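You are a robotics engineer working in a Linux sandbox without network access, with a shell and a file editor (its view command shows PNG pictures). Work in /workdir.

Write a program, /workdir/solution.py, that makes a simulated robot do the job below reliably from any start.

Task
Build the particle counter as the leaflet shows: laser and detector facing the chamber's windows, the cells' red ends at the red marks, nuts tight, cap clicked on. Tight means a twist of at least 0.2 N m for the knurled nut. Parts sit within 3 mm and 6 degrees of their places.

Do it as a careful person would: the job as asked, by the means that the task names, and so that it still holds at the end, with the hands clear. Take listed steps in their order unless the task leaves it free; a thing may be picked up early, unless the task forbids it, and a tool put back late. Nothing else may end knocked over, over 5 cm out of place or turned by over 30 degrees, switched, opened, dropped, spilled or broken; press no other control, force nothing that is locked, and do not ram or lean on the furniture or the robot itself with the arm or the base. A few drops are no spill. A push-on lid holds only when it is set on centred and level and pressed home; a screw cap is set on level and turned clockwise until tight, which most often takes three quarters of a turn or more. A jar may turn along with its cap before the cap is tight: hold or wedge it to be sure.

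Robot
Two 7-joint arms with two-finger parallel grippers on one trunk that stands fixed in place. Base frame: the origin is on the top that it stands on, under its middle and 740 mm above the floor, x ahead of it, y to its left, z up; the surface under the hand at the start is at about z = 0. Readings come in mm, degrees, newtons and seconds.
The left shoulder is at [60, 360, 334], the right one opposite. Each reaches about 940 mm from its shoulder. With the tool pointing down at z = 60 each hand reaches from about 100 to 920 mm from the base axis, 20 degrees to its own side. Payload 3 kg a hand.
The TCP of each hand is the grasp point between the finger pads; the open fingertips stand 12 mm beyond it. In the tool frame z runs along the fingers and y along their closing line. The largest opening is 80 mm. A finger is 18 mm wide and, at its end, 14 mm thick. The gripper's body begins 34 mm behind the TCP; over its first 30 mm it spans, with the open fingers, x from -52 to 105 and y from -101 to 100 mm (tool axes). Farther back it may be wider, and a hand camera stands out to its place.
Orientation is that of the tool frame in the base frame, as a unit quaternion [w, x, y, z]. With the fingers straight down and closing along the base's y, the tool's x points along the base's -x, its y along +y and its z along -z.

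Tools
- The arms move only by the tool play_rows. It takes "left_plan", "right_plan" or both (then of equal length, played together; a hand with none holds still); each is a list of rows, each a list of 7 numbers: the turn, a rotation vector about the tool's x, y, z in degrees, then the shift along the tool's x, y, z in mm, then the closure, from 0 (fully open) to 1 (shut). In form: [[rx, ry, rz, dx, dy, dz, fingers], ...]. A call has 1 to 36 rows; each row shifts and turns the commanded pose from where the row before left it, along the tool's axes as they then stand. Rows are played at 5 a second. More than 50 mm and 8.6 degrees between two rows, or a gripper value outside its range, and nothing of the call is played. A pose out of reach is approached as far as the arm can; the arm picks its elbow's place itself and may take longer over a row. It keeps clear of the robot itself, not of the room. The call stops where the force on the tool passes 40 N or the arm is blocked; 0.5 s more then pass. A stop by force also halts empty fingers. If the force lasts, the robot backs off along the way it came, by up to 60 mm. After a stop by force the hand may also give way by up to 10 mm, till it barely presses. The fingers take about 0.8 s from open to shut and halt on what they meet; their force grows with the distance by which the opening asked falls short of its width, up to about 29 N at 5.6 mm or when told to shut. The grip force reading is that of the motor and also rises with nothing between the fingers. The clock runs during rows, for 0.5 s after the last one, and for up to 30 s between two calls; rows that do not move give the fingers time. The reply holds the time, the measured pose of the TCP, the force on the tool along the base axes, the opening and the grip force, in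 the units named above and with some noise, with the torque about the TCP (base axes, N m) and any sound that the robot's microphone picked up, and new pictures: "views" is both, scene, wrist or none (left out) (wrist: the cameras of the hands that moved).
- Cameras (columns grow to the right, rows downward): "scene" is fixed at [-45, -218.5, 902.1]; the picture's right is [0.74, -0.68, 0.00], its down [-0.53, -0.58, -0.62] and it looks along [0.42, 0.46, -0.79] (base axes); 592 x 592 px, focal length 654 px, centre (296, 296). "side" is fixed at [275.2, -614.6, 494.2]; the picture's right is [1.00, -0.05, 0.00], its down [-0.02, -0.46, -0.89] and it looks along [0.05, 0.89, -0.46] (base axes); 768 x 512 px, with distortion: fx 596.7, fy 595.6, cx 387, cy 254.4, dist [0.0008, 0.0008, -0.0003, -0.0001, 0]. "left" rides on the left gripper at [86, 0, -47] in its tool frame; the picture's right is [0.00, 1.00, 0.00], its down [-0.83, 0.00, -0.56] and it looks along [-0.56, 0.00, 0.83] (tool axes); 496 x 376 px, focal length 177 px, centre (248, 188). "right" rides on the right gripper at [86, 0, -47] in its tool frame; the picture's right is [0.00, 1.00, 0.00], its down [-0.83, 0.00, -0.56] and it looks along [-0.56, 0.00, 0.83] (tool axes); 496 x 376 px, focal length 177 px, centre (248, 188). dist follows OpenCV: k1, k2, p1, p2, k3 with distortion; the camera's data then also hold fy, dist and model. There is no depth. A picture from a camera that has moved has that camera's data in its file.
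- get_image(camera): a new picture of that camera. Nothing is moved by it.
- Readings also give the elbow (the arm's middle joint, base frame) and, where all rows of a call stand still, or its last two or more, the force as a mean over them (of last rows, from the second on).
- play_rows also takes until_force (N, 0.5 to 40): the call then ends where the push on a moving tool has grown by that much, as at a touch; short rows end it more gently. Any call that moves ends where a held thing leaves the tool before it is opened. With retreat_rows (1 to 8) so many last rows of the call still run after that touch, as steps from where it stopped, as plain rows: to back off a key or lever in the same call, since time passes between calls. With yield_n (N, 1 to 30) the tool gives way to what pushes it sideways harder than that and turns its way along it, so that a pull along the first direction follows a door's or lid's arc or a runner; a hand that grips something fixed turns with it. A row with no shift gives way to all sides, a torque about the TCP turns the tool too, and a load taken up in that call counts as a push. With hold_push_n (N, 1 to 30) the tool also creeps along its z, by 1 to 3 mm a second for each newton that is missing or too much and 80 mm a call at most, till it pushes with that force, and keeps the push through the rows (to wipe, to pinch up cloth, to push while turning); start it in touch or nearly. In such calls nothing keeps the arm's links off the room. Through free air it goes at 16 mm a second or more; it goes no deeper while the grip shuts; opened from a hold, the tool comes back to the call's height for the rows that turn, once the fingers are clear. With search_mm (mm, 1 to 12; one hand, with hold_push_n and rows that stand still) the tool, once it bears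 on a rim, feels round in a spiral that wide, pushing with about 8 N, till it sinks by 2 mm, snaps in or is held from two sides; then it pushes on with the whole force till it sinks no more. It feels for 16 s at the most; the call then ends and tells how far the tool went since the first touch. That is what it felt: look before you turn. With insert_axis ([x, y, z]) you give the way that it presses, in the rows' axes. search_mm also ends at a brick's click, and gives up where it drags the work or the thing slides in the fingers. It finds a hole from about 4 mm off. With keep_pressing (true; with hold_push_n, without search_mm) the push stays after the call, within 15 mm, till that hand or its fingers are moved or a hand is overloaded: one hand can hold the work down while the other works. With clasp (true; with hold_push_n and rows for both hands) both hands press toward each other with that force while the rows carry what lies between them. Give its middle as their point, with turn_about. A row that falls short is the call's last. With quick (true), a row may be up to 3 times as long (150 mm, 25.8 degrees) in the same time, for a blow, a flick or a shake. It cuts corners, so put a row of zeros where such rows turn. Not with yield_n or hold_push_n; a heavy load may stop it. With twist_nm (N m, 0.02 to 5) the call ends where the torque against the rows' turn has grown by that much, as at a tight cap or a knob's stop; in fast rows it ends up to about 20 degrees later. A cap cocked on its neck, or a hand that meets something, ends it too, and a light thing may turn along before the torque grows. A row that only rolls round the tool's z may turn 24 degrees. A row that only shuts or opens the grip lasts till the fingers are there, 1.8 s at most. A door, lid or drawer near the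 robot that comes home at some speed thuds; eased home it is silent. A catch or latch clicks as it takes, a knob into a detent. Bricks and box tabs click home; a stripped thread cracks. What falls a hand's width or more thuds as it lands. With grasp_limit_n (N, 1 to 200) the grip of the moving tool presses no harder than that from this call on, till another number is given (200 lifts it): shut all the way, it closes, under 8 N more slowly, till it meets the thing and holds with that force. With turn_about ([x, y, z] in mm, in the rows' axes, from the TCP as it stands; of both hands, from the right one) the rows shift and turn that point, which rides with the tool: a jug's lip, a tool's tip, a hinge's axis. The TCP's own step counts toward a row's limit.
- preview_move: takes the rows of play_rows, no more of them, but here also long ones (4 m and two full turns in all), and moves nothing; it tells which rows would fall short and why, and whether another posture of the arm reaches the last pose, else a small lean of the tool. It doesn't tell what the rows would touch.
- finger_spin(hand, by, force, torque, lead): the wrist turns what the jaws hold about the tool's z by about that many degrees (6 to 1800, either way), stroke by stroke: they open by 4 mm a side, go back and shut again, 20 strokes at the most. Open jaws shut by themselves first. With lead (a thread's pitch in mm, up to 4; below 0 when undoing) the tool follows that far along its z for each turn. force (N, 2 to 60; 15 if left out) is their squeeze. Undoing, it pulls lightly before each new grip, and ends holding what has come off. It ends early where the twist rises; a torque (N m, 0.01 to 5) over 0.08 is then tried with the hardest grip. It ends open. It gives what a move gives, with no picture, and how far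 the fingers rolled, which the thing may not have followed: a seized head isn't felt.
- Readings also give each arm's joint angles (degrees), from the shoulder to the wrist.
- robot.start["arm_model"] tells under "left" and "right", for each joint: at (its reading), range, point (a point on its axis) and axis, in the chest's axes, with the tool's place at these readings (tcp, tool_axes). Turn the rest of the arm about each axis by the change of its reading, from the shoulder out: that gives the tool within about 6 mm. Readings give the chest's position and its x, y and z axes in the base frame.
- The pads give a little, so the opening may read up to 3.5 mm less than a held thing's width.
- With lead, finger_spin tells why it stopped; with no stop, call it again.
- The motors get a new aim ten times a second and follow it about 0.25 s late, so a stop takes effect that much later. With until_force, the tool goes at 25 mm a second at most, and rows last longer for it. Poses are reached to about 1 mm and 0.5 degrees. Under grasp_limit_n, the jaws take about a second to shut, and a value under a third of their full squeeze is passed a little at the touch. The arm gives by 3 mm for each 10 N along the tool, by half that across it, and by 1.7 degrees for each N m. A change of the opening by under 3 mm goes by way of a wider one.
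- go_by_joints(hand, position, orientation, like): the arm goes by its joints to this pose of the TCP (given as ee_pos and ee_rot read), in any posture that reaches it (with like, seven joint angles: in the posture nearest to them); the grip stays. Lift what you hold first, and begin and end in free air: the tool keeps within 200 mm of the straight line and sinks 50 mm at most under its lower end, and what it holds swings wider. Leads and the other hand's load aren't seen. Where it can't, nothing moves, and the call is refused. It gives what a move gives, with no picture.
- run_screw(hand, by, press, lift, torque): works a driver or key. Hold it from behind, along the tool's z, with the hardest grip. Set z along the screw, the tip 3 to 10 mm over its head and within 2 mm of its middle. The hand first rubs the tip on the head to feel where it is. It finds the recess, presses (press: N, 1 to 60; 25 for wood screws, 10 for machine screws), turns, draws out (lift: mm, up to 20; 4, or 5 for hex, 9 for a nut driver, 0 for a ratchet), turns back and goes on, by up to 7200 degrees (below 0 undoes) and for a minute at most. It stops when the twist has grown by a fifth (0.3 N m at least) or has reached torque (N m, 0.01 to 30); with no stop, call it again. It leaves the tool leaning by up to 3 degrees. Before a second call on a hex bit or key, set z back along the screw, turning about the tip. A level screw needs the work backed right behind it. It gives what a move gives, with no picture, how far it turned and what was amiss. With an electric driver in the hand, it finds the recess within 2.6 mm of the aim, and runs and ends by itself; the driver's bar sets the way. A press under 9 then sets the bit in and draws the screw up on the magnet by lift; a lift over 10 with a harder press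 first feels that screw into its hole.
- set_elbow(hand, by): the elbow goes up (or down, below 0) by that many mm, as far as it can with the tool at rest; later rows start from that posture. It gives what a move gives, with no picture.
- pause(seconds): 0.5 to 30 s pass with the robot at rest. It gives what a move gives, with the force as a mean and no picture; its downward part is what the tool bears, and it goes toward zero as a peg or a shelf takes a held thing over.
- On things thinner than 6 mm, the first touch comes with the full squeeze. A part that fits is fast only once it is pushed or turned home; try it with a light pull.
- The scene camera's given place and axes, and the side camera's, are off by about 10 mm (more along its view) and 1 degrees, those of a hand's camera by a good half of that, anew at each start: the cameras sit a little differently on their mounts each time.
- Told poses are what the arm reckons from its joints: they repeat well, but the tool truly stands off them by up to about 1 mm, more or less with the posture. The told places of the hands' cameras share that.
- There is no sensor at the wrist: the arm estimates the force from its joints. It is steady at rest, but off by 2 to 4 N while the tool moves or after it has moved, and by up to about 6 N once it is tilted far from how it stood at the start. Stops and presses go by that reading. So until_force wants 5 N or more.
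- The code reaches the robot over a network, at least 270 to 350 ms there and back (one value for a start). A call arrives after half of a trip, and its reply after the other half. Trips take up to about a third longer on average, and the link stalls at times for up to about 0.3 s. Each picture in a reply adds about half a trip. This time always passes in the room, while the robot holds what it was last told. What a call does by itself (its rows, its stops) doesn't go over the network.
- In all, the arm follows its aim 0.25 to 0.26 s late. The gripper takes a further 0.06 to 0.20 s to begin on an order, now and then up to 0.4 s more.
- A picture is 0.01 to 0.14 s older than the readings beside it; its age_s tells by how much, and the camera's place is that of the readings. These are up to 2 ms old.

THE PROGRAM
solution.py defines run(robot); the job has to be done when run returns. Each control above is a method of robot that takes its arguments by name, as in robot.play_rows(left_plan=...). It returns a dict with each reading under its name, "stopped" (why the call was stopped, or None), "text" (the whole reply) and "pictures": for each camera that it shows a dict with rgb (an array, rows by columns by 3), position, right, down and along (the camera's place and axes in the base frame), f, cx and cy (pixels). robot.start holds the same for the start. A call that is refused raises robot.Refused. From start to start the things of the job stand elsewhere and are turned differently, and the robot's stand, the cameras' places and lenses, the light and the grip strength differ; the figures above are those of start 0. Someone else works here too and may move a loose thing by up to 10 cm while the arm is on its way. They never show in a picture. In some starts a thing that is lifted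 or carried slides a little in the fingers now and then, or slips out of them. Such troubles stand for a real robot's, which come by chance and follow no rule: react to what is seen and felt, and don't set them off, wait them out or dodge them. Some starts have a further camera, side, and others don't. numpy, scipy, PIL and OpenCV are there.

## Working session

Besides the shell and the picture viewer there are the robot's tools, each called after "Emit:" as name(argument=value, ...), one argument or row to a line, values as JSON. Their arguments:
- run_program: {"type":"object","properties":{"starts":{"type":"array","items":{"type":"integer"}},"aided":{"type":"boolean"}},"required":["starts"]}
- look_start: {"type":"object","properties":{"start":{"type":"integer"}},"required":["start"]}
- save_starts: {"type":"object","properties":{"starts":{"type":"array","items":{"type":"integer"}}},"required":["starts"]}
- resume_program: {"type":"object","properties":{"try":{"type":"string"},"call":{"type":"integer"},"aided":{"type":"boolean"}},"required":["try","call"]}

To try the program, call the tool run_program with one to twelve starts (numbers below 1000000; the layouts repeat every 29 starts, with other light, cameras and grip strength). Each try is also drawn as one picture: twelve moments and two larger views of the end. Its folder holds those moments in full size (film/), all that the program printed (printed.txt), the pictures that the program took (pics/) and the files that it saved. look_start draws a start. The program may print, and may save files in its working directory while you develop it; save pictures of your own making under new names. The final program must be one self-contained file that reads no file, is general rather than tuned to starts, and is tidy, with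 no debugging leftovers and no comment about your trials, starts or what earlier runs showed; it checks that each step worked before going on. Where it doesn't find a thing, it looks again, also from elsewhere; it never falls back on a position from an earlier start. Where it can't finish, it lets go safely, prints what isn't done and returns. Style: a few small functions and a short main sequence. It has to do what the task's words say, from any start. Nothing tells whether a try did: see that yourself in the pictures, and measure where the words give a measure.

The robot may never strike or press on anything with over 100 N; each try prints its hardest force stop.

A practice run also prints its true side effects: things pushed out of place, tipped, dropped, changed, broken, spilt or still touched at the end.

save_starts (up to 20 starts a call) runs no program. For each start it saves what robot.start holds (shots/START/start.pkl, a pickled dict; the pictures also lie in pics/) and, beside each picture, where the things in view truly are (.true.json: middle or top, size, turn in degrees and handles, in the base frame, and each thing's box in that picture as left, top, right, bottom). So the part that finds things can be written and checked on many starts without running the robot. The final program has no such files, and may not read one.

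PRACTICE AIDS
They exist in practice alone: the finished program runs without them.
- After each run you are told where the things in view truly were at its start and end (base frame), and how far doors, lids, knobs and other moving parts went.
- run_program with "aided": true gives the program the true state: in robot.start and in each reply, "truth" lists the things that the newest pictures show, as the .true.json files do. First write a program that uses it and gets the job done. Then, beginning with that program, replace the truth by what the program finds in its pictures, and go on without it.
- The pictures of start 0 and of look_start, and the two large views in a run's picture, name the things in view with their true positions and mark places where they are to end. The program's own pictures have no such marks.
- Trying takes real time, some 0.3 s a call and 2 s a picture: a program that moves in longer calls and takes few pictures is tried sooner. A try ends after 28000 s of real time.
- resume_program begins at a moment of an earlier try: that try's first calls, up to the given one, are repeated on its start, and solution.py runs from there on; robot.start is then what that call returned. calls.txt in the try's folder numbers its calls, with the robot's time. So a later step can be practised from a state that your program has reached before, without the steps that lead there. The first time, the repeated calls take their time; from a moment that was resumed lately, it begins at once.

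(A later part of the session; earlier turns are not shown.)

```bash
cd /workdir && wc -l src/*.py dev/*.py && cat mk.sh && cat src/a_geo.py src/b00_colours.py src/b05_shapes.py src/b1_kit.py
```

```text
    90 src/a_geo.py
    32 src/b00_colours.py
   140 src/b05_shapes.py
   115 src/b1_kit.py
   136 src/c0_view.py
   211 src/c1_find.py
   177 src/d_arm.py
   151 src/e_plan.py
   111 src/f0_grip.py
   159 src/g0_survey.py
   262 src/h_do.py
    69 src/i_nuts.py
    19 src/k_run.py
    48 dev/ba.py
    19 dev/chk.py
     9 dev/crop.py
    24 dev/cv.py
    15 dev/geo.py
    10 dev/kin.py
    86 dev/lib.py
    45 dev/lib0.py
    74 dev/logger.py
    61 dev/m_parts.py
    32 dev/m_plate.py
    14 dev/main1.py
     1 dev/main2.py
    31 dev/main3.py
    63 dev/main_close.py
     5 dev/main_survey.py
     8 dev/mos.py
    71 dev/off.py
    18 dev/ortho.py
    45 dev/refine.py
    15 dev/sheet.py
    14 dev/show.py
    11 dev/t1.py
     7 dev/t10.py
     9 dev/t11.py
     3 dev/t12.py
    10 dev/t13.py
     8 dev/t14.py
    12 dev/t15.py
    17 dev/t16.py
    11 dev/t17.py
    27 dev/t18.py
    14 dev/t19.py
    25 dev/t2.py
    16 dev/t20.py
    27 dev/t21.py
     6 dev/t22.py
     6 dev/t23.py
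    14 dev/t24.py
    23 dev/t3.py
    13 dev/t4.py
    18 dev/t5.py
    12 dev/t6.py
    17 dev/t7.py
     7 dev/t8.py
    13 dev/t9.py
    13 dev/t_cal.py
    15 dev/tr.py
  1746 dev/v026.py
  4480 total
#!/bin/sh
cd /workdir; cat src/[a-k]*.py "$@" > solution.py; python -m py_compile solution.py && wc -l solution.py
"""Builds the particle counter of the leaflet.

Every thing is described by a few convex solids. The hand cameras find a thing by its colours and
fix its pose by its edges; grips and arm postures are chosen by their clearance from all that was seen.
Lengths are in mm, angles in degrees, poses are 4 x 4 matrices in the robot's base frame.
"""
import collections
import contextlib
import copy
import functools
import itertools

import cv2
import numpy as np
from scipy import ndimage
from scipy.spatial import cKDTree
from scipy.spatial.transform import Rotation
from scipy.special import ndtr


class Trouble(Exception):
    """A step did not work."""


class NoWay(Trouble):
    """An arm cannot get to a pose."""


class Lost(Trouble):
    """A part is not where it was thought to be."""


# ---------------------------------------------------------------- poses

X, Y, Z = 0, 1, 2


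def turn(axis, degrees):
    """Turn about a coordinate axis; an array of angles gives an array of poses."""
    angle = np.radians(np.asarray(degrees, float))
    i, j = (axis + 1) % 3, (axis + 2) % 3
    pose = np.zeros(angle.shape + (4, 4))
    pose[..., axis, axis] = pose[..., 3, 3] = 1
    pose[..., i, i] = pose[..., j, j] = np.cos(angle)
    pose[..., j, i], pose[..., i, j] = np.sin(angle), -np.sin(angle)
    return pose


def shift(x=0.0, y=0.0, z=0.0):
    pose = np.eye(4)
    pose[:3, 3] = x, y, z
    return pose


def motion(step):
    """Pose from a shift and a rotation vector."""
    pose = shift(*step[:3])
    pose[:3, :3] = cv2.Rodrigues(np.radians(np.asarray(step[3:6], float)))[0]
    return pose


def step_of(pose):
    return np.r_[pose[:3, 3], Rotation.from_matrix(pose[:3, :3]).as_rotvec(degrees=True)]


def nudged(pose, step):
    """The pose, shifted along the outer axes and turned about its own origin."""
    return shift(*pose[:3, 3]) @ motion(step) @ shift(*-pose[:3, 3]) @ pose


def gap(a, b):
    """Distance and angle between two poses."""
    step = step_of(inv(a) @ b)
    return norm(step[:3]), norm(step[3:])


def apply(pose, points):
    return points @ pose[:3, :3].T + pose[:3, 3]


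def norm(vectors):
    return np.linalg.norm(vectors, axis=-1)


def unit(vectors):
    return vectors / np.maximum(norm(vectors), 1e-9)[..., None]


inv = np.linalg.inv
DOWN = turn(Y, 180)
# ---------------------------------------------------------------- colours
# A tint is (red against blue, green against both, brightness against the table's), in logarithms.
# Each material has a usual tint, a spread of its saturation and a spread of its brightness.

COLOURS = {
    "wood": (0.36, 0.045, 0, 0.05, 0.13), "grey": (0, 0, 0.1, 0.04, 0.16), "white": (0.07, 0.008, 0.08, 0.07, 0.17),
    "dark": (0.15, 0.015, -0.55, 0.18, 0.16), "red": (0.75, -0.33, -0.22, 0.25, 0.2),
    "orange": (0.95, 0.07, -0.15, 0.25, 0.17), "gold": (0.8, 0.2, -0.15, 0.2, 0.18),
    "yellow": (0.75, 0.3, -0.1, 0.25, 0.18), "green": (-0.1, 0.4, -0.25, 0.17, 0.2),
    "teal": (-0.55, 0.31, -0.18, 0.22, 0.17), "blue": (-0.5, -0.07, -0.25, 0.2, 0.17),
    "purple": (-0.12, -0.33, -0.25, 0.13, 0.17), "metal": (0.1, 0.008, 0.03, 0.11, 0.17), "any": (0, 0, 0, 1, 1),
}
COLOUR_NAMES = list(COLOURS)
WOOD, GREY, DARK, METAL, ANY = (COLOUR_NAMES.index(name) for name in ("wood", "grey", "dark", "metal", "any"))
TINTS, SATURATION_SPREAD, BRIGHTNESS_SPREAD = np.split(np.float32(list(COLOURS.values())), [3, 4], 1)
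HUES = np.float32(unit(TINTS[:, :2] + (1e-3, 1e-4)))
SPREADS = np.c_[SATURATION_SPREAD, 0.02 + 0.09 * norm(TINTS[:, :2] - (0.2, 0)), BRIGHTNESS_SPREAD].astype(np.float32)
SPREADS[COLOUR_NAMES.index("green"), 1] = 0.13


def tint(rgb):
    return np.log(rgb + 6) @ np.float32([[0.7, -0.4, 0.15], [0, 0.8, 0.15], [-0.7, -0.4, 0.15]])


def strangeness(tints, colours):
    """Minus the log likelihood that the materials show these tints."""
    a, b, light = np.moveaxis(tints - TINTS[colours], -1, 0)
    (cos, sin), spread = np.moveaxis(HUES[colours], -1, 0), np.moveaxis(SPREADS[colours], -1, 0)
    distance = ((a * cos + b * sin) / spread[0]) ** 2 + ((b * cos - a * sin) / spread[1]) ** 2 + (light / spread[2]) ** 2
    return 3.5 * np.log1p(distance / 4) + np.log(SPREADS.prod(1) / 1e-3)[colours]


# ---------------------------------------------------------------- shapes

FACETS = 24


def block(colour, x, y, z):
    """A box; each extent is a range, or a width about zero."""
    (x0, x1), (y0, y1) = (e if np.ndim(e) else (-e / 2, e / 2) for e in (x, y))
    return np.array([[(x0, y0, h), (x1, y0, h), (x1, y1, h), (x0, y1, h)] for h in z], float), colour


def rod(colour, width, z):
    """A round bar along z; two widths make a cone."""
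    angle = np.arange(FACETS) * 2 * np.pi / FACETS
    return np.array([np.c_[np.cos(angle) * w / 2, np.sin(angle) * w / 2, np.full(FACETS, h)]
                     for w, h in zip(np.resize(width, 2), z)]), colour


def placed(pose, *solids):
    return [(apply(pose, rings), colour) for rings, colour in solids]


def wall(colour, length, inner, z, thickness=2.5, bevel=2.2):
    """A wall along x whose inner face, at y = inner, leans back toward the top."""
    rings, _ = block(colour, length, (inner, inner + thickness), z)
    rings[1, :2, Y] += bevel
    return rings, colour


def socket(colour, x, y, z, thickness=2.5, bevel=2.2):
    """Four walls round an opening."""
    return [solid for k, (a, b) in enumerate([(x, y), (y, x)] * 2)
            for solid in placed(turn(Z, 90 * k), wall(colour, a + 2 * thickness, b / 2, z, thickness, bevel))]


class Shape:
    """Convex solids, with their planes and with points along their edges and on their skin."""

    def __init__(self, solids, spacing=1.5, symmetries=np.eye(4)[None], clues=()):
        self.symmetries = symmetries
        planes, edges, patches = [], [], []
        for number, ((low, high), _) in enumerate(solids):
            low2, high2 = np.roll(low, -1, 0), np.roll(high, -1, 0)
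            sides = unit(np.cross(low2 - low, high - low))
            up = np.tile(unit(high.mean(0) - low.mean(0)), (len(low), 1))
            normals, anchors = np.vstack([sides, -up[0], up[0]]), np.vstack([low, low[0], high[0]])
            planes.append(np.resize(np.c_[normals, -(normals * anchors).sum(1)], (FACETS + 2, 4)))
            edges += [np.stack(e, 1) for e in ((low, low2, sides, -up), (high, high2, sides, up),
                                               (low, high, sides, np.roll(sides, 1, 0)))]
            for a, b, c, normal in ((low, low2, high, sides), (high, low2, high2, sides),
                                    (low, low2, 0 * low + low.mean(0), -up), (high, high2, 0 * low + high.mean(0), up)):
                patches.append(np.c_[a, b, c, normal, np.full(len(low), number)])
        self.planes = np.array(planes)
        self.colours = np.array([COLOUR_NAMES.index(colour) for _, colour in solids])
        self.balls = np.array([[*r.mean((0, 1)), norm(r - r.mean((0, 1))).max()] for r, _ in solids])
        self.corners = np.vstack([rings.reshape(-1, 3) for rings, _ in solids])
        self.starts = np.cumsum([rings.size // 3 for rings, _ in solids])[:-1]
        self.middle = (self.corners.min(0) + self.corners.max(0)) / 2
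        self.radius = norm(self.corners - self.middle).max()
        self.sample_edges(np.vstack(edges), spacing)
        self.sample_skin(np.vstack(patches), spacing)
        self.points = np.vstack([self.edge_points, self.skin])
        self.clues = [(COLOUR_NAMES[np.bincount(self.skin_colours).argmax()], self.middle, self.radius), *clues]

    def sample_edges(self, edges, spacing):
        counts = (norm(edges[:, 1] - edges[:, 0]) / spacing).round().astype(int)
        start, end, *faces = np.repeat(edges, counts, 0).transpose(1, 0, 2)
        share = np.concatenate([(np.arange(n) + 0.5) / n for n in counts if n])
        points = start + (end - start) * share[:, None]
        free = self.depth_of(points) < 0.05
        self.edge_points, self.edge_ways = points[free], unit(end - start)[free]
        self.edge_faces = np.array(faces)[:, free]

    def sample_skin(self, patches, spacing):
        a, b, c = patches[:, :3], patches[:, 3:6], patches[:, 6:9]
        area = np.cumsum(norm(np.cross(b - a, c - a)) / 2)
        k = np.searchsorted(area, np.arange(0, area[-1], 4 * spacing ** 2))
        weights = np.random.default_rng(0).dirichlet((1, 1, 1), len(k))
        points, normals = (np.stack([a[k], b[k], c[k]], 1) * weights[..., None]).sum(1), patches[k, 9:12]
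        free = np.random.default_rng(0).permutation(np.flatnonzero(self.depth_of(points + 0.02 * normals) < 0))
        self.skin, self.skin_normals = points[free], normals[free]
        self.skin_colours = self.colours[patches[k, 12].astype(int)][free]

    def nearest(self, pose, like):
        """Of the poses that look like the first, the one that is turned most like the second."""
        return pose @ self.symmetries[(self.symmetries[:, :3, :3] * (inv(pose) @ like)[:3, :3]).sum((1, 2)).argmax()]

    def angle_between(self, a, b):
        """The least turn that makes one pose look like the other."""
        return gap(self.nearest(a, b), b)[1]

    def resting(self, pose, level):
        """The pose, lowered or raised till the shape touches that level."""
        return shift(z=level - apply(pose, self.corners)[:, Z].min()) @ pose

    def depth_of(self, points):
        """How deep the points lie inside."""
        return np.max([-(points @ p[:, :3].T + p[:, 3]).max(1) for p in self.planes], 0)

    def hits(self, origin, rays):
        """Ray numbers, distances, solids and normals of all meetings with the unit rays."""
        offsets = self.balls[:, :3] - origin
        ray, solid = np.nonzero((offsets ** 2).sum(1) - (rays @ offsets.T) ** 2 < self.balls[:, 3] ** 2)
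        slope = np.einsum("npk,nk->np", self.planes[solid, :, :3], rays[ray])
        reach = -(self.planes @ np.r_[origin, 1])[solid] / np.where(slope == 0, 1e-12, slope)
        entries = np.where(slope < 0, reach, -1e9)
        entry = entries.max(1)
        met = (entry > 0) & (entry < np.where(slope >= 0, reach, 1e9).min(1))
        return ray[met], entry[met], solid[met], self.planes[solid, entries.argmax(1), :3][met]


class Thing:
    """A shape at a pose; its score tells how well the pictures bore that out."""

    def __init__(self, shape, pose):
        self.shape, self.pose, self.score = shape, pose, 1.0

    @property
    def middle(self):
        return apply(self.pose, self.shape.middle)


def cast(things, origin, rays):
    """Distance, owner, colour and normal of what each ray meets first; owner -1 is the table."""
    with np.errstate(divide="ignore"):
        depth = np.where(rays[:, Z] < 0, -origin[Z] / rays[:, Z], 1e5)
    owner, colour, normal = np.full(len(rays), -1), np.full(len(rays), WOOD), np.tile([0, 0, 1.0], (len(rays), 1))
    for number, thing in enumerate(things):
        offset, turned = thing.middle - origin, thing.pose[:3, :3]
        near = np.flatnonzero(offset @ offset - (rays @ offset) ** 2 < thing.shape.radius ** 2)
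        if len(near):
            ray, distance, solid, facing = thing.shape.hits((origin - thing.pose[:3, 3]) @ turned, rays[near] @ turned)
            order = np.argsort(-distance)
            order = order[distance[order] < depth[near[ray[order]]]]
            k = near[ray[order]]
            depth[k], owner[k] = distance[order], number
            colour[k], normal[k] = thing.shape.colours[solid[order]], facing[order] @ turned.T
    return depth, owner, colour, normal


# ---------------------------------------------------------------- the kit
# The base plate's axes are about the robot's: x away from it, y to its left. Each part is
# described as it sits in the finished counter, with its origin under its middle.

DECK = 8
SEATS = {
    "chamber": (49, -11, DECK), "laser": (49, 118, DECK),
    "white lens": (49, 34, DECK), "red lens": (49, 56, DECK), "blue lens": (49, 78, DECK),
    "green lens": (49, -112, DECK), "purple lens": (49, -82, DECK), "yellow lens": (49, -56, DECK),
    "sleeve": (49, -11, 42.5), "jet": (49, -11, 51.2), "cap": (49, -11, 81.5),
    "cell 1": (-26, 107, DECK), "cell 2": (-62, 107, DECK),
    "spacer 1": (-44, -52, DECK), "spacer 2": (-44, -128, DECK),
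    "capsule": (-44, -2, DECK), "pump": (-44, 40, DECK), "board": (-44, -90, 22),
    "nut 1": (-44, -52, 30), "nut 2": (-44, -128, 30),
}
THREAD = 6.4
RACK_PLACES = {colour + " lens": shift(0, 67.5 - 27 * k, 10)
               for k, colour in enumerate(["yellow", "blue", "green", "red", "purple", "white"])}
ALONG_Y = turn(X, -90)


def mark(colour, width, z):
    """A round spot or hole on a level face."""
    return rod(colour, width, (z, z + 0.1))


def cell_holder(colour, floor):
    end = [wall(colour, 24.5, 33.5, (floor, 21)), *placed(turn(Z, 90), wall(colour, (19, 36), 9.7, (floor, 21))),
           *placed(turn(Z, -90), wall(colour, (-36, -19), 9.7, (floor, 21)))]
    return end + placed(turn(Z, 180), *end)


def base_plate():
    def at(name, *solids):
        return placed(shift(*SEATS[name][:2]), *solids)

    solids = [block("grey", 167.6, 299.5, (0, DECK))]
    for name, x, y, top in [("laser", 27, 37.3, 17.8), ("chamber", 45, 45, 17.8), ("pump", 45, 25, 16.5),
                            *[(lens, 35.2, 9.2, 20.2) for lens in RACK_PLACES]]:
        solids += at(name, *socket("dark", x, y, (DECK, top)))
    solids += at("capsule", rod("dark", 21.5, (DECK, 19.5)), mark("any", 11, 19.5))
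    for k in "12":
        solids += at("cell " + k, *cell_holder("dark", DECK), block("red", 24.5, (-37.3, -36), (DECK, 22.3)))
        solids += at("spacer " + k, rod("metal", 5.8, (DECK, 35)))
    return solids + [block("metal", 24, y, (0, 3)) for y in ((150, 174), (-174, -150))]


def lens(colour):
    solids = [block(colour, 34, 8, (0, 42))]
    if colour != "green":
        return solids + placed(shift(z=24) @ ALONG_Y, rod("any", 21, (-4.1, 4.1)))
    return solids + [block("any", 12, 8, (42, 42.1)),
                     *placed(shift(z=24) @ ALONG_Y, rod("gold", 15.7, (4, 4.1)), rod("dark", 9.8, (4.1, 4.2)))]


def leaning(solid, top):
    """The block, with its top face moved to that range of x."""
    solid[0][1, :, X] = *top, *top[::-1]
    return solid


def leaflet(colour):
    return [leaning(block(colour, (0, 185), 420, (0, 268)), (137, 141))]


SLAB, PLATE, LEAFLET = Shape(base_plate()[:1], 4), Shape(base_plate(), 3), Shape(leaflet("white"), 5)
BENCH_END, BENCH_BACK = 548, 400
NEXT_KIT = Shape([block("any", (-150, -30), (-655, -532), (0, 115)), block("any", (-150, 50), (-900, -690), (0, 110)),
                  *placed(shift(160, -825), *leaflet("any"))], 8)
ARM_FOOT = Shape([block("any", (-150, 35), 184, (0, 26)), rod("any", (150, 120), (0, 140)), block("any", (-130, 0), 130, (0, 110)),
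                  rod("any", 120, (140, 390)), *placed(shift(y=-35), rod("any", 116, (200, 390)))], 6)
POST = Shape([rod("any", 98, (0, 60)), rod("any", 50, (60, 90)), block("any", (-60, 58), 54, (85, 110)),
              leaning(block("any", (-35, 25), 60, (110, 900)), (-200, -110))], 5)
STAND = Shape([block("white", 38, 100, (0, 22)), *placed(shift(y=25), mark("any", 11, 22)),
               *placed(shift(y=-25), mark("any", 11, 22))], 3)
TRAY = Shape([block("white", 72, 90, (2, 7)), block("white", 50, 70, (0, 2)), *placed(shift(18), *cell_holder("white", 7)),
              *placed(shift(-18), *cell_holder("white", 7))], 3)
EMPTY_RACK = [block("white", 56, 170, (2, 10)), block("white", 40, 150, (0, 2))] + [
    solid for place in RACK_PLACES.values()
    for solid in placed(shift(y=place[Y, 3]), *socket("white", 35.2, 9.2, (10, 21)))]
RACK = Shape(EMPTY_RACK, 3)
FULL_RACK = Shape(EMPTY_RACK[:2] + [solid for name, place in RACK_PLACES.items()
                                    for solid in placed(place, *lens(name.split()[0]))], 3,
                  clues=[(colour, RACK_PLACES[colour + " lens"][:3, 3] + (0, 0, 36), 20) for colour in ("blue", "green", "red")])
ROUND, HALF = turn(Z, np.arange(360)), turn(Z, [0, 180])
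SYMMETRIES = {"sleeve": ROUND, "jet": ROUND, "cap": ROUND, "capsule": ROUND, "nut": ROUND, "chamber": HALF,
              "spacer": np.vstack([ROUND, shift(z=14) @ turn(X, 180) @ ROUND]),
              "cell": shift(z=9) @ turn(Y, np.arange(360)) @ shift(z=-9),
              **{name: HALF for name in RACK_PLACES if name != "green lens"}}
CLUES = {"jet": [("dark", (0, 0, 40), 7)], "capsule": [("teal", (0, 0, 53), 7)]}
SHAPES = {name: Shape(solids, 1.5, SYMMETRIES.get(name, HALF[:1]), CLUES.get(name, ())) for name, solids in {
    "chamber": [block("dark", 44, 44, (0, 46)), block("red", 4.4, (11, 22), (46, 46.1)),
                block("red", 4.4, (-22, -11), (46, 46.1)),
                *placed(shift(z=24) @ ALONG_Y, rod("gold", 18, (-22.2, 22.2)), rod("dark", 11.5, (-22.3, 22.3)))],
    "laser": [block("gold", 25.6, 35.6, (0, 36)), *placed(shift(z=24) @ ALONG_Y, rod("dark", 13, (-26, -17.8)))],
    **{name: lens(name.split()[0]) for name in RACK_PLACES},
    "sleeve": [rod("gold", 17.4, (0, 11.5)), rod("gold", 26, (11.5, 22.8)), mark("dark", 8.8, 22.8)],
    "jet": [rod("metal", 7, (0, 13.5)), rod("metal", 15.6, (13.5, 25.3)), rod("metal", 7.9, (25.3, 38)),
            rod("metal", (7.9, 5.5), (38, 40)), mark("dark", 4.2, 40)],
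    "cap": [rod("orange", 13.8, (0, 14))],
    "cell": placed(shift(z=9) @ ALONG_Y, rod("red", 17.8, (-32, -21)), rod("teal", 17.8, (-21, 32)),
                   mark("metal", 14, 32)),
    "spacer": [rod("dark", 14.8, (0, 14))],
    "capsule": [rod("teal", 8, (0, 12)), rod("teal", 25, (12, 17.3)), rod("white", 24.3, (17.3, 43.7)),
                rod("white", (24.3, 5.6), (43.7, 49)), rod("teal", 5.6, (49, 55))],
    "pump": [block("blue", 43.7, 23.7, (0, 25.8)), *placed(shift(9.2), rod("metal", 20.8, (25.8, 43.8))),
             *placed(shift(-13.8, 6), rod("metal", 4, (25.8, 34))), *placed(shift(-13.8, -6), rod("metal", 4, (25.8, 34)))],
    "board": [block("green", 53.6, 101, (0, 1.5)), block("dark", (-1.7, 19.7), 33.8, (1.5, 11.8)),
              block("metal", (0.3, 17.7), 29.9, (11.8, 11.9)), block("any", (-21, -9), (4, 16), (1.5, 3)),
              block("metal", (-23, -17), (-19, -5), (1.5, 6.5)), block("any", (-12, -6), (-20, 0), (1.5, 2.5)),
              *placed(shift(y=38), mark("wood", 6.8, 1.5)), *placed(shift(y=-38), mark("wood", 6.8, 1.5))],
    "nut": [rod("red", 16.2, (0, 6)), rod("red", 26.7, (6, 14.1)), mark("dark", 6, 14.1)],
}.items()}
```

```bash
cd /workdir && cat src/c0_view.py src/c1_find.py
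```

```text
# ---------------------------------------------------------------- pictures

class View:
    """A picture of a hand camera, with its colours referred to the table's wood."""

    def __init__(self, arm, picture):
        self.arm, self.told = arm, camera_pose(picture)
        self.focal, self.centre = picture["f"], np.array([picture["cx"], picture["cy"]]) - 0.5
        self.rgb = cv2.GaussianBlur(np.float32(picture["rgb"]), (0, 0), 0.5)
        self.size = np.array(self.rgb.shape[1::-1])
        self.tool, self.opening = arm.pose, arm.opening
        self.tints = against_wood(tint(self.rgb))

    @property
    def pose(self):
        return shift(*self.arm.told_offset) @ self.told @ self.arm.correction

    def pixels(self, points, pose=None):
        pose = self.pose if pose is None else pose
        seen = (points - pose[:3, 3]) @ pose[:3, :3]
        return seen[..., :2] / np.maximum(seen[..., 2:], 1e-3) * self.focal + self.centre

    def rays(self, pixels):
        return unit(np.c_[(pixels - self.centre) / self.focal, np.ones(len(pixels))]) @ self.pose[:3, :3].T

    def inside(self, pixels, margin=2):
        return ((pixels > margin) & (pixels < self.size - 1 - margin)).all(-1)

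    def hand(self):
        return Thing(hand_shape(round(self.opening)), self.pose @ inv(self.arm.mount))

    def cast(self, things, pixels):
        return cast([*things, self.hand()], self.pose[:3, 3], self.rays(pixels))

    def expect(self, things):
        """Notes for each pixel how tall the known thing in it is, and how badly that thing explains its tint."""
        self.colours, self.tops = np.full(self.size[::-1], WOOD, np.uint8), np.zeros(self.size[::-1], np.float32)
        solids, pose = [], self.pose
        for thing in [*things, self.hand()]:
            points = apply(thing.pose, thing.shape.corners)
            ahead = (points - pose[:3, 3]) @ pose[:3, Z]
            table = np.c_[self.pixels(points).clip(-3000, 3000), points[:, Z], ahead]
            solids += zip(np.split(table, thing.shape.starts), thing.shape.colours)
        for table, colour in sorted(solids, key=lambda solid: solid[0][:, 2].max()):
            if table[:, 3].max() > 0:
                hull = cv2.convexHull(np.int32(table[:, :2] * 16))
                cv2.fillConvexPoly(self.colours, hull, int(colour), shift=4)
                cv2.fillConvexPoly(self.tops, hull, 999 if colour == ANY and np.ptp(table[:, 2]) > 25
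                                   else table[:, 2].max(), shift=4)
        self.unexplained = np.minimum(strangeness(self.tints, self.colours), 7)

    def evidence(self, points, colours):
        """How far the picture speaks for (1) or against (-1) these colours at the points; and which of them show."""
        pixels = self.pixels(points)
        column, row = np.moveaxis(np.int32(pixels.clip(0, self.size - 1) + 0.5), -1, 0)
        shows = self.inside(pixels) & (self.tops[row, column] < points[..., Z] + 8) & (colours != ANY)
        evidence = np.tanh((self.unexplained[row, column] - strangeness(self.tints[row, column], colours)) / 2)
        return np.where((colours == METAL) & (self.colours[row, column] == GREY), evidence.clip(0, 1), evidence), shows

    def outline(self, thing, others):
        """The thing's edge points that show, their pixels, their normals and the change of tint across them."""
        shape, eye = thing.shape, apply(inv(thing.pose), self.pose[:3, 3])
        facing = (shape.edge_faces * (eye - shape.edge_points)).sum(-1) > 0
        sharp = (shape.edge_faces[0] * shape.edge_faces[1]).sum(-1) < 0.8
        pixels = self.pixels(apply(thing.pose, shape.edge_points))
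        k = np.flatnonzero(((facing[0] != facing[1]) | facing[0] & sharp) & self.inside(pixels, 4))
        way = self.pixels(apply(thing.pose, shape.edge_points[k] + 0.1 * shape.edge_ways[k])) - pixels[k]
        normals = unit(way)[:, ::-1] * (1, -1)
        sides = np.vstack([pixels[k] - 0.4 * normals, pixels[k] + 0.4 * normals])
        depth, owner, colour, face = (a.reshape(2, len(k), *a.shape[1:]) for a in self.cast([thing, *others], sides))
        distance = norm(eye - shape.edge_points[k])
        covered = ((depth < distance * 0.975) & (owner != 0)).any(0) | (depth < distance * 0.975).all(0)
        plain = (colour[0] == colour[1]) & (((face[0] * face[1]).sum(-1) > 0.8) | (colour[0] == DARK))
        shows = (owner == 0).any(0) & ~covered & ~plain & (colour != ANY).any(0)
        change = (TINTS[colour[1]] - TINTS[colour[0]]) * (colour < METAL).all(0)[:, None]
        return shape.edge_points[k][shows], pixels[k][shows], normals[shows], change[shows]

    def match(self, thing, others, reach):
        """For each edge point that shows: the point, its normal, where the picture has that edge, and how surely."""
        points, pixels, normals, change = self.outline(thing, others)
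        steps = np.arange(-reach - 2, reach + 2.1, 0.5)
        line = pixels[:, None] + steps[:, None] * normals[:, None]
        along = 0.7 * normals[:, None, ::-1] * (1, -1)
        rgb, tints = (sample(image, line + along) + sample(image, line - along) for image in (self.rgb, self.tints))
        slope = norm(rgb[:, 5:-1] - rgb[:, 1:-5]) + norm(rgb[:, 4:-2] - rgb[:, 2:-4])
        before, here, after = slope[:, :-2], slope[:, 1:-1], slope[:, 2:]
        seen = (tints[:, 7:-1] - tints[:, 1:-7]) / 2
        wanted = np.maximum(norm(change), 1e-6)[:, None]
        trust = np.where(wanted > 0.2, (seen * change[:, None]).sum(-1) / wanted / np.minimum(0.7 * wanted, 0.4),
                         np.minimum(norm(seen) / 0.25, 0.6)).clip(0, 1)
        trust *= (here >= before) & (here > after)
        best = np.arange(len(points)), (trust * np.sqrt(here) * np.exp(-(steps[4:-4] / reach) ** 2)).argmax(1)
        fine = (0.25 * (before - after) / np.minimum(before + after - 2 * here, -1e-6))[best].clip(-0.25, 0.25)
        return points, normals, pixels + (steps[4:-4][best[1]] + fine)[:, None] * normals, trust[best]


def against_wood(tints):
    """Takes the camera's colour cast and the broad shadows out, going by the table's wood."""
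    coarse, wood = tints[::4, ::4], TINTS[WOOD, :2]
    for spread in (0.1, 0.06, 0.04, 0.04):
        weights = np.exp(-(norm(coarse[..., :2] - wood) / spread) ** 2 / 2) * (coarse[..., 0] > 0.18) + 1e-9
        wood = np.average(coarse[..., :2], (0, 1), weights)
    usual = np.average(coarse[..., 2], None, weights)
    near = [cv2.GaussianBlur(np.float32(image), (0, 0), 9) for image in (weights * (coarse[..., 2] - usual), weights)]
    tints[..., 2] -= usual + cv2.resize(near[0] / (near[1] + 0.1), tints.shape[1::-1])
    tints[..., :2] -= wood - TINTS[WOOD, :2]
    return tints


def sample(image, pixels):
    """The image between its pixels, for a table of pixels."""
    if not pixels.size:
        return np.zeros(pixels.shape[:-1] + image.shape[2:])
    return cv2.remap(image, np.float32(pixels), None, cv2.INTER_LINEAR, borderMode=cv2.BORDER_REPLICATE)


@functools.lru_cache(None)
def hand_shape(opening):
    """What the hand may hide from its own camera."""
    return Shape([block("any", *zip(low, high)) for low, high in hand_boxes(opening)[:7] + [(-1,) * 3, (1,) * 3]], 20)


def settle(misses, start, spread, rounds=4):
    """Robust least squares: the values, held near zero by their spreads, that make the weighted misses small."""
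    values = np.array(start, float)
    for _ in range(rounds):
        miss, weight = misses(values)
        if weight[weight > 0.1].sum() < 3:
            break
        slopes = np.transpose([(misses(values + step)[0] - miss) / 0.01 for step in 0.01 * np.eye(len(values))])
        weight = weight / (1 + (miss / max(0.3, 1.2 * np.median(np.abs(miss[weight > 0.1])))) ** 2)
        stiffness = slopes.T * weight @ slopes + np.diag(1 / np.square(spread))
        values -= np.linalg.solve(stiffness, slopes.T * weight @ miss + values / np.square(spread))
    return values


# ---------------------------------------------------------------- finding things

LEVEL = (5, 5, 0, 0, 0, 10)


def calibrate(arm, views, plate_pose):
    """Finds how the camera truly sits on the hand, from views of the base plate; gives the plate's pose."""
    values = np.zeros(12)

    def placing(values):
        return motion(values[:6]), nudged(plate_pose, values[6:])

    def misses(values):
        correction, pose = placing(values)
        return joined((view.pixels(apply(pose, points), view.pose @ inv(arm.correction) @ correction), *found)
                      for view, (points, *found) in matches)

    for shape, reach in [(SLAB, 24), (SLAB, 16), (SLAB, 8), (SLAB, 4), (PLATE, 4), (PLATE, 2.5), (PLATE, 1.5)]:
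        arm.correction, pose = placing(values)
        matches = [(view, view.match(Thing(shape, pose), [], reach)) for view in views]
        values = settle(misses, values, [6, 6, 12, 0.6, 0.6, 0.6, 30, 30, 0.3, 0.005, 0.005, 1])
    arm.correction, pose = placing(values)
    return pose


def joined(matches):
    """Misses across the edges, and their weights, from (pixels, normals, found pixels, trust) of several views."""
    pixels, normals, found, trust = map(np.concatenate, zip(*matches))
    return ((pixels - found) * normals).sum(1), trust


def find_plate(views):
    """The grey slab with wood all round it."""
    x, y = np.meshgrid(np.arange(100, 700, 4.0), np.arange(-600, 800, 4.0))
    grey = seen = 0
    for view in views:
        pixels = view.pixels(np.stack([x, y, 0 * x + DECK], -1))
        shows = view.inside(pixels) & (pixels[..., 1] < 0.75 * view.size[1])
        grey, seen = grey + shows * (norm(sample(view.tints, pixels)[..., :2]) < 0.18), seen + shows
    grey = (grey + 0.005) / (seen + 0.01)
    inner, outer = ndimage.uniform_filter(grey, (75, 42)), ndimage.uniform_filter(grey, (87, 54))
    score = inner - (outer * 87 * 54 - inner * 75 * 42) / (87 * 54 - 75 * 42)
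    k = np.argmax(score)
    return shift(x.flat[k], y.flat[k]), score.flat[k]


def fit(views, thing, others, spread, reaches=(4, 2.5, 1.5), axes=np.eye(4)):
    """Moves the thing till its edges lie on those of the pictures; spread says how freely, along and about the axes."""
    pivot = shift(*thing.middle - axes[:3, 3]) @ axes
    start, values = inv(pivot) @ thing.pose, np.zeros(6)

    def misses(values):
        pose = pivot @ motion(values) @ start
        return joined((view.pixels(apply(pose, points)), *found) for view, (points, *found) in matches)

    for reach in reaches if views else ():
        matches = [(view, view.match(thing, others, reach)) for view in views]
        values = settle(misses, values, np.maximum(spread, 1e-3), 3)
        thing.pose = pivot @ motion(values) @ start


def support(views, thing, others):
    """How well the pictures bear the thing out in its colours and its edges, from 0 to 1."""
    colour, edges = [np.zeros(10)], [np.zeros(10)]
    for view in views:
        points = apply(thing.pose, thing.shape.skin[:300])
        depth, owner, colours, _ = view.cast([thing, *others], view.pixels(points))
        evidence, shows = view.evidence(points, colours)
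        colour.append(evidence[shows & (owner == 0) & (depth > norm(points - view.pose[:3, 3]) - 1)])
        points, normals, found, trust = view.match(thing, others, 1.5)
        miss = ((view.pixels(apply(thing.pose, points)) - found) * normals).sum(1)
        edges.append(trust * np.exp(-miss ** 2))
    thing.support = np.concatenate(colour).mean(), np.concatenate(edges).mean()
    return 0.3 * np.concatenate(colour).mean() + 0.7 * np.concatenate(edges).mean()


def likeness(views, shape, poses, count=120):
    """A quick measure of how well the colours of the pictures suit the shape, for many poses."""
    turned = poses[:, :3, :3].transpose(0, 2, 1)
    points, normals = shape.skin[:count] @ turned + poses[:, None, :3, 3], shape.skin_normals[:count] @ turned
    total = weights = np.zeros(len(poses))
    for view in views:
        evidence, shows = view.evidence(points, shape.skin_colours[:count])
        weight = shows * (normals * unit(view.pose[:3, 3] - points)).sum(-1).clip(0, 1)
        total, weights = total + (weight * evidence).sum(1), weights + weight.sum(1)
    return total / (weights + 10)


@functools.lru_cache(None)
def rests(shape, any_side):
    """The ways in which the shape can lie on the table, with its middle over the origin."""
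    poses = []
    for side in [np.eye(4), *turn(X, [90, -90, 180]), *turn(Y, [90, -90])][:6 if any_side else 1]:
        for pose in turn(Z, np.arange(0, 360, 30 if shape.radius < 80 else 10)) @ shape.resting(side @ shift(*-shape.middle), 0):
            if all(shape.angle_between(pose, other) > 9 for other in poses):
                poses.append(pose)
    return np.array(poses)


def spots(views, colour, size, heights, area, count):
    """The places in the area where a patch of that colour and size shows best from all sides."""
    step = min(3.0, size / 3)
    x, y = np.meshgrid(*(np.arange(low, high, step) for low, high in area))
    best = -np.inf
    for height in heights:
        total = seen = 0
        for view in views:
            evidence, shows = view.evidence(np.stack([x, y, 0 * x + height], -1), colour)
            weight = shows / (np.hypot(x - view.pose[X, 3], y - view.pose[Y, 3]) ** 2 + view.pose[Z, 3] ** 2)
            total, seen = total + evidence * weight, seen + weight
        core, around = (ndimage.gaussian_filter((total - 3e-6) / (seen + 6e-6), size / step / k) for k in (8, 1.5))
        best = np.maximum(best, core - around.clip(-0.3, 1))
    peaks = np.flatnonzero((best == ndimage.maximum_filter(best, int((size + 9) / step))) & (best > -0.2))
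    return [(x.flat[k], y.flat[k]) for k in peaks[np.argsort(-best.flat[peaks])][:count]]


def climb(views, shape, poses, loose=False):
    """Lets the poses wander toward better likeness, dropping the worst; gives the rest with their scores."""
    random, stride = np.random.default_rng(0), min(2 + shape.radius / 6, 7)
    for scale in (1, 0.8, 0.6, 0.4, 0.3, 0.2, 0.15):
        steps = random.normal(size=(len(poses), max(4, 120 // len(poses)), 6)) * scale
        steps *= (stride, stride, 3 * loose, 10 * loose, 10 * loose, min(15, 500 / shape.radius))
        steps[:, 0] = 0
        middles = poses @ np.r_[shape.middle, 1]
        tries = turn(X, steps[..., 3]) @ turn(Y, steps[..., 4]) @ turn(Z, steps[..., 5]) @ poses[:, None]
        tries[..., :3, 3] += (middles[:, None] - tries @ np.r_[shape.middle, 1])[..., :3] + steps[..., :3]
        scores = likeness(views, shape, tries.reshape(-1, 4, 4)).reshape(len(poses), -1)
        keep = np.argsort(-scores.max(1))[:max(4, len(poses) * 3 // 5)]
        poses, scores = tries[keep, scores.argmax(1)[keep]], scores.max(1)[keep]
    return list(zip(scores, poses))


def closest(views, point, count=6):
    """The nearest views in which the point is not hidden."""
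    return sorted((view for view in views if view.evidence(np.asarray(point) + (0, 0, 15), WOOD)[1]),
                  key=lambda view: norm(view.pose[:3, 3] - point))[:count]


def overlap(thing, others):
    """How deep the thing reaches into the others."""
    points = apply(thing.pose, thing.shape.skin[:60])
    return max([other.shape.depth_of(apply(inv(other.pose), points)).max() for other in others
                if norm(other.middle - thing.middle) < other.shape.radius + thing.shape.radius], default=-99)


def fitted(views, shape, pose, others, spread=LEVEL):
    """A thing that is fitted to the pictures from that pose on, with its score."""
    thing = Thing(shape, pose)
    fit(views, thing, others, spread)
    thing.score = support(views, thing, others) - 0.02 * np.clip(overlap(thing, others) - 1, 0, 12)
    return thing


def best_of(things):
    """The best supported thing; upright ones are likelier."""
    return max(things, key=lambda thing: thing.score + 0.03 * (thing.pose[Z, Z] > 0.9), default=None)


def polish(views, thing, others):
    """Tries whether the thing faces another way, or leans on something."""
    shape, pivot = thing.shape, shift(*apply(thing.pose, thing.shape.middle * (0, 0, 1)))
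    turned = [pose for pose in pivot @ turn(Z, [90, 180, 270]) @ inv(pivot) @ thing.pose
              if shape.angle_between(pose, thing.pose) > 30]
    tries = [fitted(views, shape, pose, others) for pose in [thing.pose, *turned]]
    thing = max(tries, key=lambda thing: thing.score + 0.02 * (thing is tries[0]))
    if len(views) < 2 or shape not in SHAPES.values():
        return thing
    starts = [thing.pose, climb(views, shape, thing.pose[None], loose=True)[0][1]]
    leaning = best_of(fitted(views, shape, pose, others, (5, 5, 5, 10, 10, 10)) for pose in starts)
    differs = abs(leaning.middle[Z] - thing.middle[Z]) > 2 or norm(leaning.pose[Z, :3] - thing.pose[Z, :3]) > 0.12
    return leaning if differs and leaning.score > thing.score + 0.04 else thing


def search(views, shape, others, area, any_side=True):
    """The likeliest places of the shape in the area, the best first; the views must expect the others."""
    things = []
    for number, (colour, point, size) in enumerate(shape.clues):
        ways = rests(shape, any_side and not number)
        clues = ways @ np.r_[point, 1]
        heights = {round(height / 4) * 4 + level for height in clues[:, Z] for level in (0, DECK)}
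        for x, y in spots(views, COLOUR_NAMES.index(colour), size, heights, area, 4):
            near = closest(views, (x, y, 15))
            starts = np.array([shift(x - clue[X], y - clue[Y], level) @ way
                               for level in sorted({0, level_at(others, x, y)}) for way, clue in zip(ways, clues)])
            guesses = [pose for _, pose in climb(near, shape, starts)]
            poses = guesses[:1] + [pose for pose in guesses[1:] if pose[Z, Z] > 0.9 > guesses[0][Z, Z]][:1]
            things.append(best_of(fitted(near, shape, pose, others) for pose in poses + [*starts[-1:]] * (len(ways) == 1)))
    things.sort(key=lambda thing: -thing.score)
    return [polish(closest(views, thing.middle), thing, others) for thing in things[:1]] + things[1:]


def level_at(things, x, y):
    """The height of the base plate or the tray, if one of them is at that place."""
    for thing in things:
        if thing.shape in (PLATE, TRAY):
            offset = np.abs(apply(inv(thing.pose), np.array([x, y, 0]))[:2])
            if (offset < thing.shape.corners[:8, :2].max(0) + 3).all():
                return thing.shape.corners[:8, Z].max()
    return 0


def find_leaflet(views, plate, others):
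    """The white wedge behind the base plate."""
    for view in views:
        view.expect(others)
    found = []
    for x in range(110, 191, 16):
        poses = np.array([plate.pose @ shift(x, y) @ turn(Z, yaw) for y in range(-110, 111, 10) for yaw in (-6, 0, 6)])
        found.append(Thing(LEAFLET, poses[likeness(views, LEAFLET, poses, 2000).argmax()]))
        fit(views, found[-1], others, (10, 20, 0, 0, 0, 3), (10, 6, 4, 2))
    return max(found, key=lambda thing: support(views, thing, others))
```

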